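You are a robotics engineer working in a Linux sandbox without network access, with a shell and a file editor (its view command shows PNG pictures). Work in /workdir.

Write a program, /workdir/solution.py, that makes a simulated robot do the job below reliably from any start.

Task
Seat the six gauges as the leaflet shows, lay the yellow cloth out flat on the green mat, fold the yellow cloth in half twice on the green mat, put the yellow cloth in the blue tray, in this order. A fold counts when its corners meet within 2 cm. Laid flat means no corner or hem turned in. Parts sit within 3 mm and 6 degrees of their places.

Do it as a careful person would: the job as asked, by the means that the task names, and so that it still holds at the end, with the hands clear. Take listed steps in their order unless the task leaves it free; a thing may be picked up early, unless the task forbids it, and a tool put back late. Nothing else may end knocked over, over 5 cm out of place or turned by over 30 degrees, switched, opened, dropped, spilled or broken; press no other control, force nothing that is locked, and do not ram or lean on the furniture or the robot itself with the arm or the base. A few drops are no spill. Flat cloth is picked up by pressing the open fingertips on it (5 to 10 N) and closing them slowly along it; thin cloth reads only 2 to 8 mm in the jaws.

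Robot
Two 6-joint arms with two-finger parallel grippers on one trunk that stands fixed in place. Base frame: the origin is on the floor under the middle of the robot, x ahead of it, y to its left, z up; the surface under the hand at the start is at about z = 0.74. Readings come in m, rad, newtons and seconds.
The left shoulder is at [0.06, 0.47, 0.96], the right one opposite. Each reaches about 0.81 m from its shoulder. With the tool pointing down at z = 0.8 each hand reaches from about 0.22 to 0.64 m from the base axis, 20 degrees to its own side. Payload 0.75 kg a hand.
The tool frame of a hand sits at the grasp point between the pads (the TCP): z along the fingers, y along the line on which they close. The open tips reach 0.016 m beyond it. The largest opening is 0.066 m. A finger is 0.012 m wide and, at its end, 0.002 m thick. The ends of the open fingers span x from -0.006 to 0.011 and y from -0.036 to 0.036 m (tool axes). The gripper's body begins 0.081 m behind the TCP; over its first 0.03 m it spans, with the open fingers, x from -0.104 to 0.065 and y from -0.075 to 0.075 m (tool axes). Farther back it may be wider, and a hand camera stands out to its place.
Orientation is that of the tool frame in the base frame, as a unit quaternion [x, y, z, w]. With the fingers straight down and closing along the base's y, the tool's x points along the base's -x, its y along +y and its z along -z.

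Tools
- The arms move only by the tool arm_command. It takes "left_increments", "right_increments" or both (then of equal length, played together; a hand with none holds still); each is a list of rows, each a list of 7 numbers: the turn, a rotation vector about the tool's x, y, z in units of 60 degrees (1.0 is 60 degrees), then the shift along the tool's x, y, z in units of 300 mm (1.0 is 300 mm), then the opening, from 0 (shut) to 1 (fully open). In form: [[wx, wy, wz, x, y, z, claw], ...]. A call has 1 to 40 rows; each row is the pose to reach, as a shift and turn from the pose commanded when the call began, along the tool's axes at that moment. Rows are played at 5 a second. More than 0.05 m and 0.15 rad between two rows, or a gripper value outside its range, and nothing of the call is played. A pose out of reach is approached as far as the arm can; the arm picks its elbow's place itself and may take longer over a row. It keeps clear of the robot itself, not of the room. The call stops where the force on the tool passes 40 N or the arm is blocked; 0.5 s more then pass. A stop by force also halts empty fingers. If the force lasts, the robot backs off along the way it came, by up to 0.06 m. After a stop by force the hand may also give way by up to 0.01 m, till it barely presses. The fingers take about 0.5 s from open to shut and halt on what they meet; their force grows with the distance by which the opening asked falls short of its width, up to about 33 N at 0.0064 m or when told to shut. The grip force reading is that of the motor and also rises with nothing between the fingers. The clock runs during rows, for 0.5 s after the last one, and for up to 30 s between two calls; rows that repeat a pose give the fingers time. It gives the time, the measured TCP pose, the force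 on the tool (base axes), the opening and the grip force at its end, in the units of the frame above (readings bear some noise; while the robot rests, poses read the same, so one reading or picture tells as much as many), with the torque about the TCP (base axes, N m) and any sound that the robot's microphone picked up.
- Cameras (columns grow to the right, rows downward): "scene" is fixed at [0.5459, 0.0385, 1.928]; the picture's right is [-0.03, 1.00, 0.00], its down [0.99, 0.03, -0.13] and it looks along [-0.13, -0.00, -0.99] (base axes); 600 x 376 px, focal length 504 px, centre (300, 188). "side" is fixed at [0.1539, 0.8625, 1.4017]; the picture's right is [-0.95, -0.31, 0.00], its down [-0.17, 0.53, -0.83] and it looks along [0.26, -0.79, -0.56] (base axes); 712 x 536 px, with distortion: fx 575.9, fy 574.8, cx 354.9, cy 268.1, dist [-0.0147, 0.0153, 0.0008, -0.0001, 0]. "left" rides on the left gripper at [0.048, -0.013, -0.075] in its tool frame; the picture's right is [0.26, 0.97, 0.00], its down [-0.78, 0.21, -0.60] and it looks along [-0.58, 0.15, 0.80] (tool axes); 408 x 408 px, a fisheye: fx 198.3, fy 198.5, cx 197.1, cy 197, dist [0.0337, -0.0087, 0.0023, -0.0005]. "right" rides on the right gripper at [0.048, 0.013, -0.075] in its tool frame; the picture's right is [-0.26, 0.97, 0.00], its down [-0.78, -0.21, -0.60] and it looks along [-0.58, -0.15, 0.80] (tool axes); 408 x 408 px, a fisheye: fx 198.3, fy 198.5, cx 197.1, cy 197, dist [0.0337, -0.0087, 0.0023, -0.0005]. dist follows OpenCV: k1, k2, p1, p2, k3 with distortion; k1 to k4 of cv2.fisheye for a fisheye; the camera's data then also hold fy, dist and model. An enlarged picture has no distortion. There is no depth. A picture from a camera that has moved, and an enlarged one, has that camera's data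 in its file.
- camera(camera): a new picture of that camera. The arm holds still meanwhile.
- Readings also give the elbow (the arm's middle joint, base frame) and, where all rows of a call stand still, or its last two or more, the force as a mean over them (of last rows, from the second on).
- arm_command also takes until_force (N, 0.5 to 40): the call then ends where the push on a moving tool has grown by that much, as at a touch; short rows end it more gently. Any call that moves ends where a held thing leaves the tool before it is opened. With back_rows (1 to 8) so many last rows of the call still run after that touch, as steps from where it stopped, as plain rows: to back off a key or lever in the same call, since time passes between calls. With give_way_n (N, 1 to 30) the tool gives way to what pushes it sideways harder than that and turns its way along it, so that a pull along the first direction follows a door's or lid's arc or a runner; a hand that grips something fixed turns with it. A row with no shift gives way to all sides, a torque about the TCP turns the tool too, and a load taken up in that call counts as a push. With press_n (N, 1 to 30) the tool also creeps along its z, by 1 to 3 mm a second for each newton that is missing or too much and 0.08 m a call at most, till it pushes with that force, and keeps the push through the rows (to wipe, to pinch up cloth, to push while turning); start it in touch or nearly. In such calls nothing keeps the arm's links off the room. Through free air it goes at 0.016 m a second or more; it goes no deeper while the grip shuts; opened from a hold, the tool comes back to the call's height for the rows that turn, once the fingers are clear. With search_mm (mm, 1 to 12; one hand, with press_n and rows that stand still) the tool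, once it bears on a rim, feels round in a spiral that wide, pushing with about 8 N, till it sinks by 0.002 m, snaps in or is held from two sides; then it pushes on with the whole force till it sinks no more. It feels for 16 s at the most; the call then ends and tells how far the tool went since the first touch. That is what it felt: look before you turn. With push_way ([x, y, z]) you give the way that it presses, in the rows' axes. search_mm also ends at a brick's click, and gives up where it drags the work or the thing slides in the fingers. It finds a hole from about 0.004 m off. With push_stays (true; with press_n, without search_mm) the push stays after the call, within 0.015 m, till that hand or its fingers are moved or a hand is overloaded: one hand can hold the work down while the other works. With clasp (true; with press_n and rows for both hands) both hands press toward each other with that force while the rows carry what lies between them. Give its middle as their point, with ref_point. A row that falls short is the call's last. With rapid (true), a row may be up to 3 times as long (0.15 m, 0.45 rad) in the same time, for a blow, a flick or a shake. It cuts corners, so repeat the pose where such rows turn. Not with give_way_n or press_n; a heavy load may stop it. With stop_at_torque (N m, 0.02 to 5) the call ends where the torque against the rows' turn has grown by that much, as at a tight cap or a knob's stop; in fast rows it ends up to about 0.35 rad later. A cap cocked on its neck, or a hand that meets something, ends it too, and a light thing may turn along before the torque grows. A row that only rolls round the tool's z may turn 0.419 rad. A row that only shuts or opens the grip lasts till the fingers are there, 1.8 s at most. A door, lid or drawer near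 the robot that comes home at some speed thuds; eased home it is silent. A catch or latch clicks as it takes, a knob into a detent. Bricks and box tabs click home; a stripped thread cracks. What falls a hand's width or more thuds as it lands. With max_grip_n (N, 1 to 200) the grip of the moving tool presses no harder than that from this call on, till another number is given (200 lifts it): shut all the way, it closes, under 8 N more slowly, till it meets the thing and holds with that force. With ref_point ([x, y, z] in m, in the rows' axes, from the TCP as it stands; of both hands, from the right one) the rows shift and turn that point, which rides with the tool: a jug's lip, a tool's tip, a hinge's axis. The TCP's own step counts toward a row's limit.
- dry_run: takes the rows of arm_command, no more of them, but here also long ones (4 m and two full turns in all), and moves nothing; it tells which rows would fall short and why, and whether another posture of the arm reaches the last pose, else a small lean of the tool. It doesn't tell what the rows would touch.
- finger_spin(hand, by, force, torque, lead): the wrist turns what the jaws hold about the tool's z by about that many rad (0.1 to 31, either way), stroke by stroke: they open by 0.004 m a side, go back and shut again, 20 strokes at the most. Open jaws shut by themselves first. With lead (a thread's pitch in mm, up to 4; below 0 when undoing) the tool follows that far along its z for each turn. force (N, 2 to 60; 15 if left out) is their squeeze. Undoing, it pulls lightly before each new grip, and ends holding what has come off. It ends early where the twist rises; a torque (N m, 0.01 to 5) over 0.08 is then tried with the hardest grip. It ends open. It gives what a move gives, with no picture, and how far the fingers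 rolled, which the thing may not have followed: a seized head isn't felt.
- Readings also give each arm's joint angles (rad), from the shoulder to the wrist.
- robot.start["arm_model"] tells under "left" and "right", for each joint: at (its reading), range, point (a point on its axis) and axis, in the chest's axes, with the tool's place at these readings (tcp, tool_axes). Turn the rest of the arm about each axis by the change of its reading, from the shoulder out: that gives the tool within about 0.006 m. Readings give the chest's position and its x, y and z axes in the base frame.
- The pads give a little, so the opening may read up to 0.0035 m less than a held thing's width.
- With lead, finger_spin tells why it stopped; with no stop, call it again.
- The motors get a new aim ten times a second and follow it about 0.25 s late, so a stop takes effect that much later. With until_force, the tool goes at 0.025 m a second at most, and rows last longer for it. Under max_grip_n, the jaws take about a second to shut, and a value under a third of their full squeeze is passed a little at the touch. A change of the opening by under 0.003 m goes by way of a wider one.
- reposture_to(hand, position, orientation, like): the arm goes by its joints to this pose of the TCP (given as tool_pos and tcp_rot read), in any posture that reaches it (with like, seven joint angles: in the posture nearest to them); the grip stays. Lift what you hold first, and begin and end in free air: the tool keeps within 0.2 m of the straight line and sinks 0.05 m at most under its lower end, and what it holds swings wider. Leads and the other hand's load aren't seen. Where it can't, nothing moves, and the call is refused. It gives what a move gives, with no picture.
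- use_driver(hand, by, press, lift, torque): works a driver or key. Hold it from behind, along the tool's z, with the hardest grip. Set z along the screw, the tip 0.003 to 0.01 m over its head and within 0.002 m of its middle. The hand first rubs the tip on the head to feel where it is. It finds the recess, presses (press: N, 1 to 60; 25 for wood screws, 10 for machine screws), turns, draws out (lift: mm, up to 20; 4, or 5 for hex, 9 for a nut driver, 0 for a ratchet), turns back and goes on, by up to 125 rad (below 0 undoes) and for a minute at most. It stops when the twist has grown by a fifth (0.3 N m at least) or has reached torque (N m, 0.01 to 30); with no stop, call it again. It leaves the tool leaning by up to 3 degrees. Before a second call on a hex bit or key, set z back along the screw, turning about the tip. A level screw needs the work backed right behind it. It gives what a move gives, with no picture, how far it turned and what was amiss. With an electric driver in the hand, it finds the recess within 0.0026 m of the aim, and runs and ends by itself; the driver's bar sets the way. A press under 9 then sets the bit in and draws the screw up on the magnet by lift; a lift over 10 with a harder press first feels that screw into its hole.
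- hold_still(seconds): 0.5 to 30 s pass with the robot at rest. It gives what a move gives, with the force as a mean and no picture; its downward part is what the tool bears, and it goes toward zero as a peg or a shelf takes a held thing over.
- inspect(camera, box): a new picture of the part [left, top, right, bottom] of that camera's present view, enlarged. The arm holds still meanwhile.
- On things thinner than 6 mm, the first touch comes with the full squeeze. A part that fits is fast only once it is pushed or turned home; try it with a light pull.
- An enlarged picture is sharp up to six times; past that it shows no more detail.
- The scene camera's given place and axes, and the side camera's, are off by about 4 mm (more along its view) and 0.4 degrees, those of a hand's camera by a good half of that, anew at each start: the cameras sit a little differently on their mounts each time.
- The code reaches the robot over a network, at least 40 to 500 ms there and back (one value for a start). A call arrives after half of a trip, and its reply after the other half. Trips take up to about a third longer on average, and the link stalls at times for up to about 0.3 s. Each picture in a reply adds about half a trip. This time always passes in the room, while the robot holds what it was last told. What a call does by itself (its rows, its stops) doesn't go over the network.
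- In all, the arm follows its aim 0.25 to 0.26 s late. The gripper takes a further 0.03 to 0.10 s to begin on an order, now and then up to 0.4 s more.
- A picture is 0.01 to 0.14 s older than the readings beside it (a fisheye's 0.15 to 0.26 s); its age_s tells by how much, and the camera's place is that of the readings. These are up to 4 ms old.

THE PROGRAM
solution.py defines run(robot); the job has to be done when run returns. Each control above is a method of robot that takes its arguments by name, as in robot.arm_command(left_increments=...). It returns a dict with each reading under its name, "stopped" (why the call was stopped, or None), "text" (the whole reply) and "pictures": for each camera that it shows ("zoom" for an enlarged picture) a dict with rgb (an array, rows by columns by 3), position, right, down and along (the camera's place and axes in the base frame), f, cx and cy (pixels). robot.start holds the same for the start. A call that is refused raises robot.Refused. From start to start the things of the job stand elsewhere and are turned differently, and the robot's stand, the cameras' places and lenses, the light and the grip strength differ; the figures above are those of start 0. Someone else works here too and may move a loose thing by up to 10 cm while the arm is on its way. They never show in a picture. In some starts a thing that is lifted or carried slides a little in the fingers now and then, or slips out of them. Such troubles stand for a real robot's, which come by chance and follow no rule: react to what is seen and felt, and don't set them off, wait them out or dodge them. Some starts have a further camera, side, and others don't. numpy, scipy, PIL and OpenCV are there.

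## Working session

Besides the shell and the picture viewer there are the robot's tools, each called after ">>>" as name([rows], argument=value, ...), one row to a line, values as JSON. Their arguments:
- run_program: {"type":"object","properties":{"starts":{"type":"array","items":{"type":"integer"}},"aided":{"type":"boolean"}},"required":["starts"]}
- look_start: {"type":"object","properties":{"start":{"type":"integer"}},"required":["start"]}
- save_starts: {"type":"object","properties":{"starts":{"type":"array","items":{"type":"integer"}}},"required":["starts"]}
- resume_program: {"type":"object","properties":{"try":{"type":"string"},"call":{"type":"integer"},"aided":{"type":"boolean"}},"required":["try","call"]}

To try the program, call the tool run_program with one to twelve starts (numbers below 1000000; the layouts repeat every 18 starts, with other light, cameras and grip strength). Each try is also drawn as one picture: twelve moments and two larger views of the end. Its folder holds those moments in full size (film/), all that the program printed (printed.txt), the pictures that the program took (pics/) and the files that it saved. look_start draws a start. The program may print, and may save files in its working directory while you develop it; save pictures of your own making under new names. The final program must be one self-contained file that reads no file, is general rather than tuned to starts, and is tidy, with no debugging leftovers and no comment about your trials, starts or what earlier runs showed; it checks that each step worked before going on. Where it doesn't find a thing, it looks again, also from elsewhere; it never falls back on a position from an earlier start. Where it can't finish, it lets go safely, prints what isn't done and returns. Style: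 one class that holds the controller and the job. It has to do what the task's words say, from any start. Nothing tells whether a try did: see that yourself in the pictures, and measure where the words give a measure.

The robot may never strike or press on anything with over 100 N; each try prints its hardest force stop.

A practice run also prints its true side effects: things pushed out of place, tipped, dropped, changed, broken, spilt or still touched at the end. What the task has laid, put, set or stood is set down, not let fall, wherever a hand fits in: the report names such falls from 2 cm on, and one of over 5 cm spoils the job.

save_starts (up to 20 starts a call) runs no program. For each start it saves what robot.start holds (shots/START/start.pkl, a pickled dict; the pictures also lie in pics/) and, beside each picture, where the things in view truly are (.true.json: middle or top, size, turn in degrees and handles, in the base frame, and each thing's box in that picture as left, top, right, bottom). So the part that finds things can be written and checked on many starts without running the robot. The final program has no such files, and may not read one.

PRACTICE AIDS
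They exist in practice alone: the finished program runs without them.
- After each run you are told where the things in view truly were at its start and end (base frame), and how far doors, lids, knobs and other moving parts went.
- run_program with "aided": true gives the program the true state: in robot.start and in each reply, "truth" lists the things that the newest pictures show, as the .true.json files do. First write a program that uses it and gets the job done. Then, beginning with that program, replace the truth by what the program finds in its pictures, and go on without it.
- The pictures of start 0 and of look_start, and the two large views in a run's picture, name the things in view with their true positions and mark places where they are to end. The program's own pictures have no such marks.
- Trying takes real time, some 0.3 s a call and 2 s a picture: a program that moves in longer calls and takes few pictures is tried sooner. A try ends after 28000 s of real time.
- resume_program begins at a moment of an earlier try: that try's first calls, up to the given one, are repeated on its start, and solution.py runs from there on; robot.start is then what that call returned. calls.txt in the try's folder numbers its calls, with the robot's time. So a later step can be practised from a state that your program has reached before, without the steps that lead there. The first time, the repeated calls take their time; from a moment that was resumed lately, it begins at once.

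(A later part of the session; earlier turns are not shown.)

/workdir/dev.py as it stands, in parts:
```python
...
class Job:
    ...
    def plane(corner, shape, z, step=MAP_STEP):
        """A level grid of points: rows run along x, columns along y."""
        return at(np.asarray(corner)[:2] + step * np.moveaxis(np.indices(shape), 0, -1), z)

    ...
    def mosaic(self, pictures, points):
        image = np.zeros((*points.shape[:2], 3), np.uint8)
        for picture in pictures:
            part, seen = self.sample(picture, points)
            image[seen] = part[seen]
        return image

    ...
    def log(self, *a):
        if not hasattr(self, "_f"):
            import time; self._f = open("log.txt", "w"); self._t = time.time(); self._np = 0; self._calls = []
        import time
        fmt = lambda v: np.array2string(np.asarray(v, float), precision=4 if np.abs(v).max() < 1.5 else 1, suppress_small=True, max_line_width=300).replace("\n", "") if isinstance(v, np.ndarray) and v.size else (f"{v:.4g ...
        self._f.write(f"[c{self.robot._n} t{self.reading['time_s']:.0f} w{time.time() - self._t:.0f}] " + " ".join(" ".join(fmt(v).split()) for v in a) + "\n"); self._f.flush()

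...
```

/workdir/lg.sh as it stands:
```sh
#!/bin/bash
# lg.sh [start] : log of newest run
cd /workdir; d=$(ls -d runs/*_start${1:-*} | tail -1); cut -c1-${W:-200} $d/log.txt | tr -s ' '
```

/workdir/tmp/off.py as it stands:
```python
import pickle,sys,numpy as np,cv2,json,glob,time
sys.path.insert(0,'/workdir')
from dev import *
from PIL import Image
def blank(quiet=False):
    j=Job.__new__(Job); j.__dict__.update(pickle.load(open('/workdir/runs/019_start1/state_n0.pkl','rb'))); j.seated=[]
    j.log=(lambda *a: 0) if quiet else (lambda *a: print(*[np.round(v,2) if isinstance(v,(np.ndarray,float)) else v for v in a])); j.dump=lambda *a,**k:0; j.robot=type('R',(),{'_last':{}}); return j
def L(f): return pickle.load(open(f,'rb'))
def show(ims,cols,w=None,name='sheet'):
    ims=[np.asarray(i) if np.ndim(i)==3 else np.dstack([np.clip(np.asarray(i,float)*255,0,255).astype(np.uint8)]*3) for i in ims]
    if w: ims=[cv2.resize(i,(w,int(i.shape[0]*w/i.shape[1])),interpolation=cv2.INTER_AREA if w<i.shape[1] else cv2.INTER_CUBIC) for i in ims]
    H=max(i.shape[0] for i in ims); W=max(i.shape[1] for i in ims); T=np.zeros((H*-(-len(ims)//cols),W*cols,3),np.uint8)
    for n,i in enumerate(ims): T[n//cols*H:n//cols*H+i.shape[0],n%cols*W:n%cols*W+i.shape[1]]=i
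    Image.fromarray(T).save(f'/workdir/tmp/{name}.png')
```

```bash
cd /workdir && W=150 ./lg.sh 21 | sed -n '/plan green/,/TROUBLE/p' | grep -v "dump\|locate" | sed 's/ w[0-9]*\]/]/' | cut -c1-130 | head -32; echo; W=150 ./lg.sh 35 | sed -n '/plan small/,/plan small/p' | grep -v "dump\|locate" | sed 's/ w[0-9]*\]/]/' | cut -c1-130 | head -17;  W=190 ./lg.sh 24 | grep -A7 TROUBLE | grep seats | head -4
```

```text
[c21 t28] plan green plug 4.2 14 -46.48 -14.24
[c22 t30] mv 6 l:[0.36,0.155,0.869] e[1.4,-0.6,3.7] F[2,0,6] w36.1 g0.2
[c23 t30] hover green plug [-0.1511 -0.3057] 0.6771
[c24 t33] mv 5 l:[0.358,0.153,0.82] e[-0.9,-1.9,-0.0] F[1,0,6] w36.1 g0.0
[c25 t35] mv 2 l:[0.357,0.154,0.819] e[-1.6,-1.7,-0.8] F[2,0,8] w19.1 g27.0
[c25 t35] GRIP green plug 0.0191 [21.1 1.7 77.4]
[c26 t40] mv 18 l:[0.614,0.33,0.87] e[-2.0,0.7,-5.6] F[2,-1,5] w19.1 g26.9
[c27 t40] held green plug [ 0.3429 0.3257 -0.8429] [ 1.6 -0.5] 0.5505
[c27 t40] seats 0.2796 [0.449 0.568 0.5683 0.4924 0.7134 0.6619] [0.4468 0.301 0.2247 0.7726 0.194 0.8134]
[c27 t40] SIGHT [-1. 0.9 19.1] [-1.2753 -0.2645] 0.5505 0.2796
[c28 t43] mv 7 l:[0.611,0.33,0.855] e[-0.2,-1.1,-0.6] F[3,-1,5] w19.1 g26.7
[c29 t43] held green plug [-0.144 0.024 0.144] [-0.3536 -0.3581] 0.5555
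[c29 t43] seats 0.2262 [0.2847 0.5394 0.4929 0.4807 0.7545 0.465 ] [0.4721 0.4247 0.5432 0.2876 0.0836 1.331 ]
[c29 t43] SIGHT [ 2.2 -2.3 4.4] [-5.1 1.4] 0.5555 0.2262
[c29 t43] MISS [-0.3 -1.7 -1.6]
[c30 t46] mv 8 l:[0.609,0.331,0.853] e[-1.8,0.3,-2.2] F[4,-1,3] w19.1 g26.7
[c31 t46] held green plug [-0.24 0.056 0.384] [0.2251 0.4612] 0.5691
[c31 t46] seats 0.2279 [0.2265 0.5313 0.4973 0.5019 0.752 0.4694] [0.3656 0.1138 0.5215 0.4239 0.1772 1.2365]
[c31 t46] SIGHT [ 1.4 -1.9 3. ] [-5.5 2.3] 0.5691 0.2279
[c31 t46] MISS [-1.2 -1.5 -3. ]
[c32 t50] mv 8 l:[0.612,0.33,0.858] e[1.5,-0.7,2.4] F[2,0,6] w19.1 g26.5
[c33 t50] held green plug [ 0.4389 -0.1714 -0.7817] [ 0. -0.5349] 0.5656
[c33 t50] seats 0.2345 [0.4038 0.5393 0.5109 0.4781 0.7405 0.4184] [0.6 0.5 0.2 0.4 0. 1.5]
[c33 t50] SIGHT [ 4.1 -1.6 8.6] [-5.7 1.4] 0.5656 0.2345
[c33 t50] MISS [ 1.4 -0.6 2.6]
[c34 t53] mv 9 l:[0.608,0.331,0.847] e[3.6,-1.5,6.9] F[19,-6,-1] w19.1 g27.6
[c35 t53] held green plug [0.336 0.0057 0.2537] [3.7 0.1] 0.5438
[c35 t53] seats 0.1887 [0.2598 0.5412 0.4823 0.4869 0.7466 0.4369] [1. 0.3 1.5 0.9 0. 1.3]
[c35 t53] SIGHT [ 4.3 -1.2 -2.1] [-9.5 1.7] 0.5438 0.1887
[c36 t57] mv 10 l:[0.624,0.328,0.848] e[7.1,-1.3,16.6] F[8,-2,17] w19.1 g27.2
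[c37 t59] mv 2 l:[0.624,0.328,0.848] e[7.3,-1.5,17.1] F[0,1,1] w19.3 g16.8 left hand out of reach, approached as far as the arm ca
[c38 t61] mv 5 l:[0.615,0.334,0.867] e[-9.3,5.7,-31.2] F[2,0,-10] w19.1 g0.1

[c97 t151] plan small ring 5.2 14 -37.42 -12.25
[c98 t155] mv 11 l:[0.434,0.279,0.813] e[2.8,1.2,7.1] F[2,-2,6] w59.4 g0.2
[c99 t155] hover small ring [-0.2115 -0.0239] 0.7528
[c100 t157] mv 5 l:[0.431,0.278,0.759] e[0.2,0.9,-2.1] F[2,0,7] w59.4 g0.3
[c101 t158] mv 2 l:[0.431,0.278,0.759] e[0.2,0.4,-2.2] F[-5,3,5] w42.6 g33.5
[c101 t158] GRIP small ring 0.0426 [ 3.9 -1.2 18.3]
[c102 t162] mv 14 l:[0.605,0.351,0.822] e[-1.6,-0.1,-5.5] F[2,0,4] w42.6 g33.2
[c103 t162] held small ring [-0.096 -0.0411 -0.404 ] [1.8 0. ] 0.599
[c103 t162] seats 0.1414 [0.2009 0.5644 0.0925 0.0436 0.1117 0.7337] [0.4 0.3 2.7 2.8 3.7 0.2]
[c103 t162] SIGHT [-1.6 -0.2 20.2] [-1.3987 -1.2546] 0.599 0.1414
[c104 t165] mv 8 l:[0.612,0.35,0.81] e[-0.7,-1.0,1.7] F[6,-2,5] w42.6 g33.4
[c105 t165] held small ring [ 0. -0.0331 0.3011] [-0.5689 0.1469] 0.5564
[c105 t165] seats 0.1175 [0.1077 0.592 0.1466 0.113 0.1415 0.5967] [0.6 0.1 4.8 3.4 2.5 0.2]
[c105 t165] SIGHT [ 1.6 -0.9 7.6] [ 6.7 -2.7] 0.5564 0.1175
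[c105 t165] MISS [-1.2 -0.6 1.6]
[c106 t168] mv 7 l:[0.611,0.35,0.799] e[2.6,-1.9,5.7] F[26,-5,-3] w42.6 g33.1
[c107 t168] held small ring [-0.096 0.1063 0.048 ] [-0.3536 0.3143] 0.6026
[c112 t214 w203] seats 0.3082 [0.2837 0.7358 0.5853 0.7247 0.5321 0.6192] [1.3607 0.4325 0.0347 0.3383 0.4413 0.4693]
[c112 t214 w203] seats 0.2926 [0.2632 0.6868 0.616 0.6954 0.5075 0.6091] [1.3511 0.4599 0.0223 0.3168 0.4419 0.4537]
[c112 t214 w203] seats 0.02182 [0.0484 0.1933 0.0372 0.0865 0.1714 0.3591] [28.4 3.4 30.1 16.5 8.3 0.1]
[c112 t214 w203] seats 0.03211 [0.0975 0.2915 0.0121 0.1279 0.0589 0.3743] [4. 0.6 2.9 2.2 4.5 0.3]
```

```bash
cd /workdir && cat > tmp/g10.py <<'E'
from off import *
j=blank(True); ims=[]
for s,k in ((21,1),(24,1),(35,1)):
    D=L(sorted(glob.glob(f'runs/025_start{s}/d_*_gauges.pkl'))[k]); ims.append(j.mosaic(D['pictures'],j.plane(D['mat']+[-0.15,0.14],(408,408),0.8)))
for s in (35,24,44):
    f=[f for f in sorted(glob.glob(f'runs/025_start{s}/d_*_sight.pkl')) if L(f)['gauge']=='small ring'][0]; ims.append(L(f)['picture']['rgb'])
show(ims,3)
E
python3 tmp/g10.py
```

```text
(no output)
```

View /workdir/tmp/sheet.png

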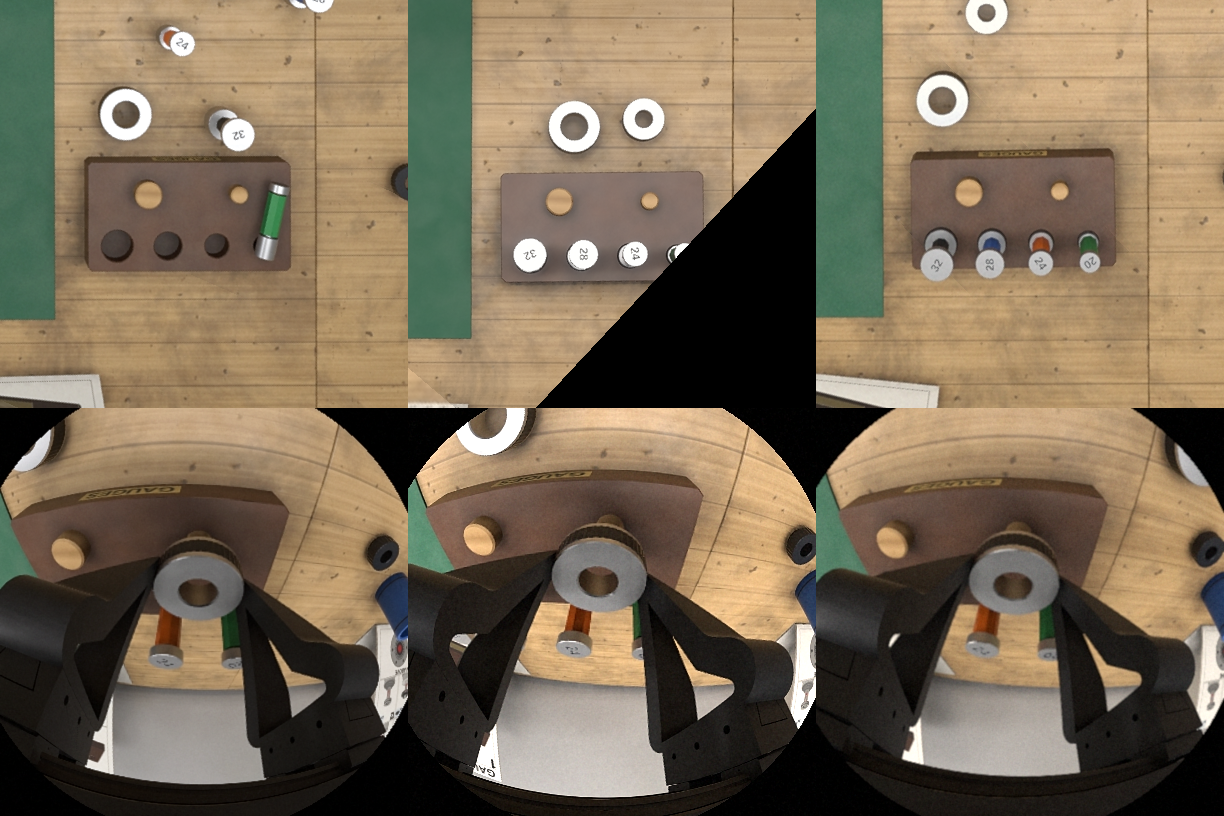

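```bash
cd /workdir && cat > gs.py <<'E'
import re,glob,sys,numpy as np
rows={}
for f in sorted(glob.glob(f'runs/{sys.argv[1]}*/log.txt')):
    L=[l for l in open(f) if re.search('MISS|SIGHT|plan|check|TROUB',l)]; name=''
    num=lambda l:[float(v) for v in re.findall(r'-?\d+\.?\d*',l.split(']',1)[1])]
    for i,l in enumerate(L):
        if 'plan' in l: name=' '.join(l.split()[4:6]); yaw=np.radians(float(l.split()[-1])); R=np.array([[np.cos(yaw),np.sin(yaw)],[-np.sin(yaw),np.cos(yaw)]])
        if 'MISS' in l:
            tried=i+1<len(L) and 'SIGHT' in L[i+1] and not (i+2<len(L) and 'MISS' in L[i+2])
            rows.setdefault(name[-4:],[]).append((num(l),[*(R@num(L[i+1])[:2]),num(L[i+1])[2],(R@num(L[i+1])[3:5])[0]] if tried else None,name[:3]))
for k,v in rows.items():
    M=np.array([r[0] for r in v]); print(k,len(v),'miss',M.mean(0).round(1),M.std(0).round(1))
    T=[r for r in v if r[1]]; ok=[r for r in T if r[1][2]<-2 and np.hypot(*r[1][:2])<2.5]; print(' tried',len(T),'ok',len(ok),'in-hole',np.mean([r[1] for r in ok],0).round(1),np.std([r[1] for r in ok],0).round(1),'across at ok',np.round(sorted(r[0][1] for r in ok),1).tolist())
    for r in T:
        if r not in ok: print('  ',r[2],np.round(r[0],1),np.round(r[1],1))
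E
python3 gs.py 02[45]
```

```text
plug 83 miss [-0.  -0.5 -0.6] [1.3 1.1 1.4]
 tried 48 ok 28 in-hole [ 0.  -0.3 -4.1 -6.3] [0.9 0.3 1.5 0.9] across at ok [-1.3, -1.3, -1.3, -1.3, -1.2, -1.0, -0.9, -0.6, -0.3, -0.2, -0.2, -0.2, -0.2, -0.2, -0.1, -0.1, 0.1, 0.2, 0.2, 0.2, 0.3, 0.3, 0.3, 0.4, 0.6, 0.6, 0.7, 1.0]
   blu [ 0.5 -0.9 -2.5] [ 0.3 -0.9 -0.7 -5.6]
   gre [ 1.4 -0.6  2.6] [ 4.5 -0.1 -2.1 -9.6]
   gre [-0.4 -0.4  0.4] [ 4.   0.5 -2.2 -8.2]
   ora [-1.6  0.1 -1.3] [ 2.6 -0.1 -5.  -8. ]
   ora [ 0.2 -0.4  0.7] [ 3.2 -0.5  0.7 -6.2]
   ora [ 0.1 -1.3  0.7] [ 3.9 -0.4  1.4 -7.4]
   blu [-0.1 -0.7  0.7] [ 0.9 -0.3 -2.  -6.9]
   blu [ 0.1 -0.9 -0.3] [ 3.1 -0.6 -0.8 -7.5]
   blu [ 0.2 -0.2  0.7] [ 3.5 -0.3 -1.1 -7.6]
   blu [ 0.5 -1.   0.2] [ 3.2 -0.2 -1.1 -8. ]
   blu [ 0.5 -1.   0.8] [ 3.6 -0.6 -0.9 -8. ]
   gre [ 0.2  0.2 -2.6] [ 3.2 -1.9 -5.  -8.6]
   ora [ 0.4  0.5 -2.1] [ 2.  -0.2 -1.8 -7.4]
   ora [ 1.1  0.5 -1.5] [  4.6   0.3  -1.3 -10.6]
   gre [-0.2  0.3 -1.6] [ 3.4  0.8 -4.8 -8.2]
   ora [-0.2 -0.8  0.1] [ 3.4 -0.6 -0.6 -6.2]
   gre [ 0.5  0.3 -0.4] [ 3.4  1.2 -6.5 -8.3]
   ora [-0.   0.3 -0.4] [ 2.5  0.2 -0.3 -7.2]
   bla [-0.  -0.5  0.1] [ 3.1 -0.  -0.5 -7.4]
   bla [-0.1  0.1 -1.4] [ 0.5 -0.4 -1.7 -6.1]
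ring 41 miss [-0.2 -0.  -0.6] [1.1 1.1 1.5]
 tried 12 ok 6 in-hole [-0.3 -0.  -4.8  6.6] [0.3 0.4 1.2 0.8] across at ok [-0.5, -0.5, -0.3, -0.2, 0.2, 0.3]
   sma [-1.   0.2 -1.4] [ 2.5 -0.3 -1.5  7.5]
   sma [-0.4 -0.  -0.2] [ 2.6 -0.3 -0.8  5.5]
   sma [ 0.1 -1.2  1. ] [ 2.8 -0.8 -0.9  6.4]
   sma [ 0.8 -0.3  0.6] [ 3.2 -0.7 -0.8  5.3]
   sma [ 1.6  0.3 -1.1] [ 2.4 -1.1 -0.6  5.6]
   sma [-1.1 -0.5 -1.6] [ 2.7 -0.9 -1.1  7.9]
```

```bash
cd /workdir && wc -l src/* && cat src/p0_head.py src/init.txt src/p1_arm.py
```

```text
   33 src/dbg.py
    3 src/init.txt
  101 src/p0_head.py
  236 src/p1_arm.py
  334 src/p2_see.py
   73 src/p3_room.py
  322 src/p4_gauges.py
  154 src/p5_cloth.py
 1256 total
"""Seats six gauges in their stand, then spreads, folds and stows the yellow cloth.

The overhead camera makes a map of the bench. Each hand finds its true pose by matching its own
camera against that map, which also calibrates the arm. All places below are in the map's frame.
"""
import itertools
from collections import namedtuple

import cv2
import numpy as np
from scipy import ndimage, optimize
from scipy.spatial.transform import Rotation

HANDS = ("left", "right")
SIDE = {"left": 1.0, "right": -1.0}
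UP = np.array([0.0, 0.0, 1.0])

TABLE_Z = 0.74
MAT_Z = 0.743
MAT_SIZE = np.array([0.38, 0.40])
MAT_COLOUR = np.array([85.0, 130.0, 104.0])
MAP_ORIGIN = np.array([0.15, -0.80])
MAP_SHAPE = (750, 1650)
MAP_STEP = 0.001

MAX_OPENING = 0.066
TIP_LENGTH = 0.016
TIP_CORNER = 0.008
TIPS = np.array([0.002, 0.0, TIP_LENGTH])
WRIST_LENGTH = 0.2
#CONSTANTS


class Trouble(Exception):
    """A step did not work out."""


def turn(vector):
    """Rotation matrix of a rotation vector."""
    return cv2.Rodrigues(np.asarray(vector, float))[0]


def turn_of(matrix):
    """Rotation vector of a rotation matrix."""
    return Rotation.from_matrix(matrix).as_rotvec()


def tool_axes(yaw, pitch=0.0):
    """Tool pointing down, its fingers leaning by pitch toward the heading yaw (degrees)."""
    return turn(UP * np.radians(yaw)) @ turn([0, -np.radians(pitch), 0]) @ np.diag([-1.0, 1.0, -1.0])


def unit(vector):
    vector = np.asarray(vector, float)
    return vector / (np.linalg.norm(vector, axis=-1, keepdims=True) + 1e-12)


def length(vector):
    return np.linalg.norm(vector, axis=-1)


def heading(vector):
    return float(np.degrees(np.arctan2(vector[1], vector[0])))


def way(degrees):
    return np.array([np.cos(np.radians(degrees)), np.sin(np.radians(degrees))])


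def wrap(degrees, period=360.0):
    return (degrees + period / 2) % period - period / 2


def at(xy, z):
    """Points in the plane, raised to the height z."""
    xy = np.asarray(xy, float)[..., :2]
    return np.concatenate([xy, np.broadcast_to(z, xy.shape[:-1])[..., None]], -1)


def disc(radius):
    return cv2.getStructuringElement(cv2.MORPH_ELLIPSE, (2 * radius + 1, 2 * radius + 1))


def blur(image, sigma):
    return cv2.GaussianBlur(image, (0, 0), sigma)


def largest_blob(mask):
    count, labels, stats, _ = cv2.connectedComponentsWithStats(mask.astype(np.uint8))
    return labels == 1 + stats[1:, 4].argmax() if count > 1 else np.zeros(mask.shape, bool)


def outline_of(mask):
    """The longest outer contour of a mask, as (row, column) points."""
    contours = cv2.findContours(mask.astype(np.uint8), cv2.RETR_EXTERNAL, cv2.CHAIN_APPROX_NONE)[0]
    return max(contours, key=len)[:, 0, ::-1].astype(float)


class Job:
    """The controller of the two arms and the job that they do."""

        self.scene_pose = self.mat = self.mat_yaw = self.mat_mask = self.map = self.tiles = None
        self.seats, self.places, self.seated = {}, {}, []
        self.outlines = self.held = None
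    # ---------------------------------------------------------------- arms

    def __init__(self, robot):
        self.robot = robot
        self.reading = robot.start
        self.chain, self.aim, self.goal, self.claw = {}, {}, {}, {}
        self.joints, self.slide, self.offset = {}, {}, {}
        self.error, self.doubt, self.mount = {}, {}, {}
        self.gain, self.frames = {}, {}
        chest = np.array(robot.start["chest position"])
        used = [0, 1, 3, 4, 5, 6]
        for hand in HANDS:
            model = robot.start["arm_model"][hand]
            chain = self.chain[hand] = {
                "at": np.array(model["at"])[used], "range": np.array(model["range"])[used],
                "point": np.array(model["point"])[used] + chest, "axis": unit(np.array(model["axis"])[used]),
                "tcp": np.array(model["tcp"]) + chest,
                "axes": turn(turn_of(np.array(model["tool_axes"]).T))}
            self.aim[hand] = self.goal[hand] = chain["tcp"], chain["axes"]
            self.claw[hand] = min(1.0, self.opening(hand) / MAX_OPENING)
            self.joints[hand] = chain["at"].copy()
            self.slide[hand], self.offset[hand] = np.zeros(6), np.zeros(3)
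            self.error[hand] = np.zeros(18)
            self.doubt[hand] = np.diag(np.r_[0.02, 0.01, 0.015, 0.06, 0.025, 0.05, 0.012, 0.02, 0.02,
                                             [0.002] * 3, [0.006, 0.006, 0.03], [0.008, 0.008, 0.003]] ** 2)
            picture = self.wrap_picture(robot.start["pictures"][hand], hand)
            self.mount[hand] = {"shift": np.zeros(3), "turn": picture["axes"] @ chain["axes"],
                                "place": (picture["place"] - chain["tcp"]) @ chain["axes"]}
        #INIT

    def opening(self, hand):
        return self.reading[hand + "_gripper_width"]

    def forward(self, hand, joints):
        """Tool pose and Jacobian of the arm as its motors know it."""
        chain = self.chain[hand]
        rotation, shift, axes, points = np.eye(3), np.zeros(3), [], []
        for axis, point, angle in zip(chain["axis"], chain["point"], joints - chain["at"]):
            axes.append(rotation @ axis)
            points.append(rotation @ point + shift)
            step = turn(axis * angle)
            shift = shift + rotation @ (point - step @ point)
            rotation = rotation @ step
        place, axes = rotation @ chain["tcp"] + shift, np.array(axes)
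        return place, rotation @ chain["axes"], np.vstack([np.cross(axes, place - np.array(points)).T, axes.T])

    def true_forward(self, hand, joints):
        """The same, corrected by the calibration: joint offsets, sag, tool offset and base offset."""
        error = self.error[hand]
        bent = joints + error[:6]
        bent[[1, 2, 4]] -= error[6:9] * self.forward(hand, joints)[2][2, [1, 2, 4]]
        place, axes, jacobian = self.forward(hand, bent)
        return place + axes @ error[9:12] + error[15:], axes @ turn(error[12:15]), jacobian

    def inverse(self, hand, place, axes, joints, true=True):
        joints = joints.copy()
        for _ in range(40):
            now, now_axes, jacobian = (self.true_forward if true else self.forward)(hand, joints)
            miss = np.r_[place - now, turn_of(axes @ now_axes.T)]
            if np.abs(miss).max() < 3e-5:
                return joints
            step = np.linalg.solve(jacobian.T @ jacobian + 1e-6 * np.eye(6), jacobian.T @ miss)
            joints += step / max(1.0, np.abs(step).max() / 0.3)
        raise Trouble(f"the {hand} hand cannot reach {np.round(place, 2)}")

    def read_joints(self, hand):
        """Joint angles, refined by the finer reading of the tool's pose."""
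        rough = np.array(self.reading[hand + "_joint angles"])[[0, 1, 3, 4, 5, 6]]
        place, axes, jacobian = self.forward(hand, rough)
        miss = np.array(self.reading[hand + "_tool_pos"]) - place
        return rough + jacobian[:3].T @ np.linalg.solve(jacobian[:3] @ jacobian[:3].T + 1e-3 * np.eye(3), miss)

    def pose(self, hand):
        """Where the tool truly is."""
        return self.true_forward(hand, self.read_joints(hand))[:2]

    def learn_pose(self, hand, joints, place, axes, noise):
        """Kalman update of the calibration from one measured tool pose."""
        now, now_axes, jacobian = self.true_forward(hand, joints)
        effect = np.zeros((6, 18))
        effect[:, :6] = jacobian
        effect[:, 6:9] = -jacobian[:, [1, 2, 4]] * jacobian[2, [1, 2, 4]]
        effect[:3, 9:12] = effect[3:, 12:15] = now_axes
        effect[:3, 15:] = np.eye(3)
        doubt = self.doubt[hand] + effect.T @ effect * 1e-7
        gain = doubt @ effect.T @ np.linalg.inv(effect @ doubt @ effect.T + noise)
        self.error[hand] = self.error[hand] + gain @ np.r_[place - now, turn_of(axes @ now_axes.T)]
        self.doubt[hand] = (np.eye(18) - gain @ effect) @ doubt

    def lag(self, hand, joints, slide):
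        """How far each motor's aim must lead its joint to overcome weight and friction."""
        lever = -self.forward(hand, joints)[2][2]
        middle = np.array([2, 12 - 42 * lever[1], -9 + 20 * lever[2], -11, 1 - 45 * lever[4], 5])
        width = np.array([2.5, 4 + 27 * lever[1], 7.5, 0, 3.5, 2.5])
        return (middle + width * slide) * 1e-3

    def stretch(self, hand, place, axes):
        """Distance from shoulder to wrist, and the bend of the wrist, at a tool pose."""
        wrist = place - WRIST_LENGTH * axes[:, 2] - self.chain[hand]["point"][1]
        distance = length(wrist)
        slope = np.arcsin(wrist[2] / distance) - np.arccos(min(1.0, distance / 0.606))
        forearm = np.r_[np.cos(slope) * unit(wrist[:2]), np.sin(slope)]
        return distance, np.arccos(np.clip(forearm @ axes[:, 2], -1, 1))

    def bearing(self, hand, place):
        return heading(np.asarray(place)[:2] - self.chain[hand]["point"][1][:2])

    def least_pitch(self, hand, place, yaw, limit=0.555, most=80):
        """The smallest lean with which a place is in easy reach, or None."""
        for pitch in range(most + 1):
            distance, bend = self.stretch(hand, place, tool_axes(yaw, pitch))
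            if distance < limit and 0.4 < bend < 2.0:
                return pitch
        return None

    def easy_axes(self, hand, place, yaw=None, pitch=0):
        """A comfortable tool orientation for a place."""
        yaw = self.bearing(hand, place) if yaw is None else yaw
        least = self.least_pitch(hand, place, yaw)
        return tool_axes(yaw, max(pitch, 45 if least is None else least))

    def plan(self, routes, pace):
        """Cuts the hands' waypoints into equally many true poses with their openings."""
        paths = {hand: [] for hand in routes}
        now = {hand: (*self.goal[hand], self.claw[hand]) for hand in routes}
        for points in zip(*routes.values()):
            ends, rows = {}, 1
            for hand, point in zip(routes, points):
                place, axes, claw = now[hand]
                ends[hand] = (np.asarray(point.get("to", place), float) + point.get("by", 0.0),
                              point.get("axes", axes), point.get("claw", claw))
                rows = max(rows, point.get("rows", 1), length(ends[hand][0] - place) / pace,
                           length(turn_of(axes.T @ ends[hand][1])) / min(0.13, 8 * pace))
            for hand in routes:
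                (place, axes, claw), end = now[hand], ends[hand]
                spin = turn_of(axes.T @ end[1])
                for part in np.linspace(0, 1, int(np.ceil(rows - 1e-6)) + 1)[1:]:
                    paths[hand].append((place + part * (end[0] - place), axes @ turn(part * spin),
                                        claw + part * (end[2] - claw)))
            now = ends
        return paths

    def move(self, pace=0.035, rest=1, options=None, **routes):
        """Moves one or both hands through waypoints. A waypoint may give a place (to), a shift (by),
        an orientation (axes), an opening (claw) and a least number of rows."""
        routes = {hand: route if isinstance(route, list) else [route] for hand, route in routes.items()}
        paths, aims, ends = self.plan(routes, pace), {}, {}
        for hand, path in paths.items():
            joints, slide = self.joints[hand], self.slide[hand]
            aims[hand] = [(*self.aim[hand], self.claw[hand])]
            for place, axes, claw in path:
                before, joints = joints, self.inverse(hand, place - self.offset[hand], axes, joints)
                slide = np.clip(slide + (joints - before) / 0.002, -1, 1)
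                aims[hand].append((*self.forward(hand, joints + self.lag(hand, joints, slide))[:2], claw))
            ends[hand] = joints, slide, path[-1][:2]
        for hand in paths:
            self.joints[hand], self.slide[hand], self.goal[hand] = ends[hand]
        self.play(aims, rest, options or {})

    def play(self, aims, rest, options):
        """Sends motor aims as rows; it is trouble if they are stopped or end far from the goal."""
        rows = {hand: [] for hand in aims}
        for pairs in zip(*(zip(aim, aim[1:]) for aim in aims.values())):
            spins = [turn_of(start[1].T @ end[1]) for start, end in pairs]
            count = max(max(length(end[0] - start[0]) / 0.048, length(spin) / 0.145, 1.0)
                        for (start, end), spin in zip(pairs, spins))
            for hand, (start, end), spin in zip(aims, pairs, spins):
                for part in np.linspace(0, 1, int(np.ceil(count)) + 1)[1:]:
                    rows[hand].append((start[0] + part * (end[0] - start[0]), start[1] @ turn(part * spin),
                                       start[2] + part * (end[2] - start[2])))
        rows = {hand: path + path[-1:] * rest for hand, path in rows.items()}
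        for first in range(0, len(next(iter(rows.values()))), 40):
            call = {}
            for hand, path in rows.items():
                place, axes = self.aim[hand]
                call[hand + "_increments"] = [
                    np.r_[turn_of(axes.T @ row[1]) / (np.pi / 3), (row[0] - place) @ axes / 0.3,
                          np.clip(row[2], 0, 1)].tolist() for row in path[first:first + 40]]
            self.reading = self.robot.arm_command(**call, **options)
            for hand, path in rows.items():
                last = path[first:first + 40][-1]
                self.aim[hand], self.claw[hand] = last[:2], last[2]
            self.trace_call(rows, options)  #dbg
            if self.reading["stopped"] or "out of reach" in self.reading["text"]:
                short = max(length(self.pose(hand)[0] - self.goal[hand][0]) for hand in rows)
                for hand in rows:
                    self.resume(hand, exact=bool(self.reading["stopped"]))
                if self.reading["stopped"] or short > 0.025:
                    raise Trouble(self.reading["stopped"] or "a pose is out of reach")
                return

    def resume(self, hand, exact):
        """Takes up the pose at which a call has left a hand."""
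        joints = self.joints[hand] = self.read_joints(hand)
        self.goal[hand], self.offset[hand] = self.pose(hand), np.zeros(3)
        self.aim[hand] = self.forward(hand, joints + (0 if exact else self.lag(hand, joints, 0)))[:2]
        if self.claw[hand] > 0:
            self.claw[hand] = min(1.0, self.opening(hand) / MAX_OPENING)

    def trim(self, hand, point=np.zeros(3), share=1.0):
        """Makes later moves allow for how far a point of the tool rests from where it was sent."""
        (place, axes), (sent, sent_axes, _) = self.pose(hand), self.true_forward(hand, self.joints[hand])
        self.offset[hand] = self.offset[hand] + share * (place - sent + (axes - sent_axes) @ point - self.offset[hand])

    def regain_posture(self, hand, place, axes):
        """Goes by the joints to a pose in free air, in the arm's usual posture."""
        joints = self.chain[hand]["at"]
        for part in np.linspace(0, 1, 9)[1:]:
            start, start_axes = self.chain[hand]["tcp"], self.chain[hand]["axes"]
            joints = self.inverse(hand, start + part * (place - start), start_axes @ turn(part * turn_of(start_axes.T @ axes)), joints)
        aim = self.forward(hand, joints + self.lag(hand, joints, 0))[:2]
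        self.reading = self.robot.reposture_to(hand=hand, position=aim[0].tolist(), like=np.insert(joints, 2, 0).tolist(),
                                               orientation=Rotation.from_matrix(aim[1]).as_quat().tolist())
        self.aim[hand], self.goal[hand], self.joints[hand], self.offset[hand] = aim, (place, axes), joints, np.zeros(3)

    def park(self, *hands):
        """Raises the hands and draws them back out of the overhead camera's view."""
        routes = {}
        for hand in hands:
            place, axes = self.goal[hand]
            raised = at(place, max(place[2], 0.92))
            if self.stretch(hand, raised, axes)[0] > 0.575:
                raised[:2] -= 0.03 * way(self.bearing(hand, place))
            between = np.array([min(place[0], 0.3), 0.25 * SIDE[hand], 1.04])
            routes[hand] = [{"to": raised}, {"to": between, "axes": self.easy_axes(hand, between)},
                            {"to": np.array([0.15, 0.22 * SIDE[hand], 1.06]), "axes": tool_axes(-70 * SIDE[hand])}]
            if length(place - routes[hand][2]["to"]) < 0.02:
                del routes[hand]
        try:
            if routes:
                self.move(pace=0.045, rest=0, **routes)
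        except Trouble:
            for hand, (_, between, parked) in routes.items():
                self.regain_posture(hand, between["to"], between["axes"])
                self.move(pace=0.045, rest=0, **{hand: parked})
```

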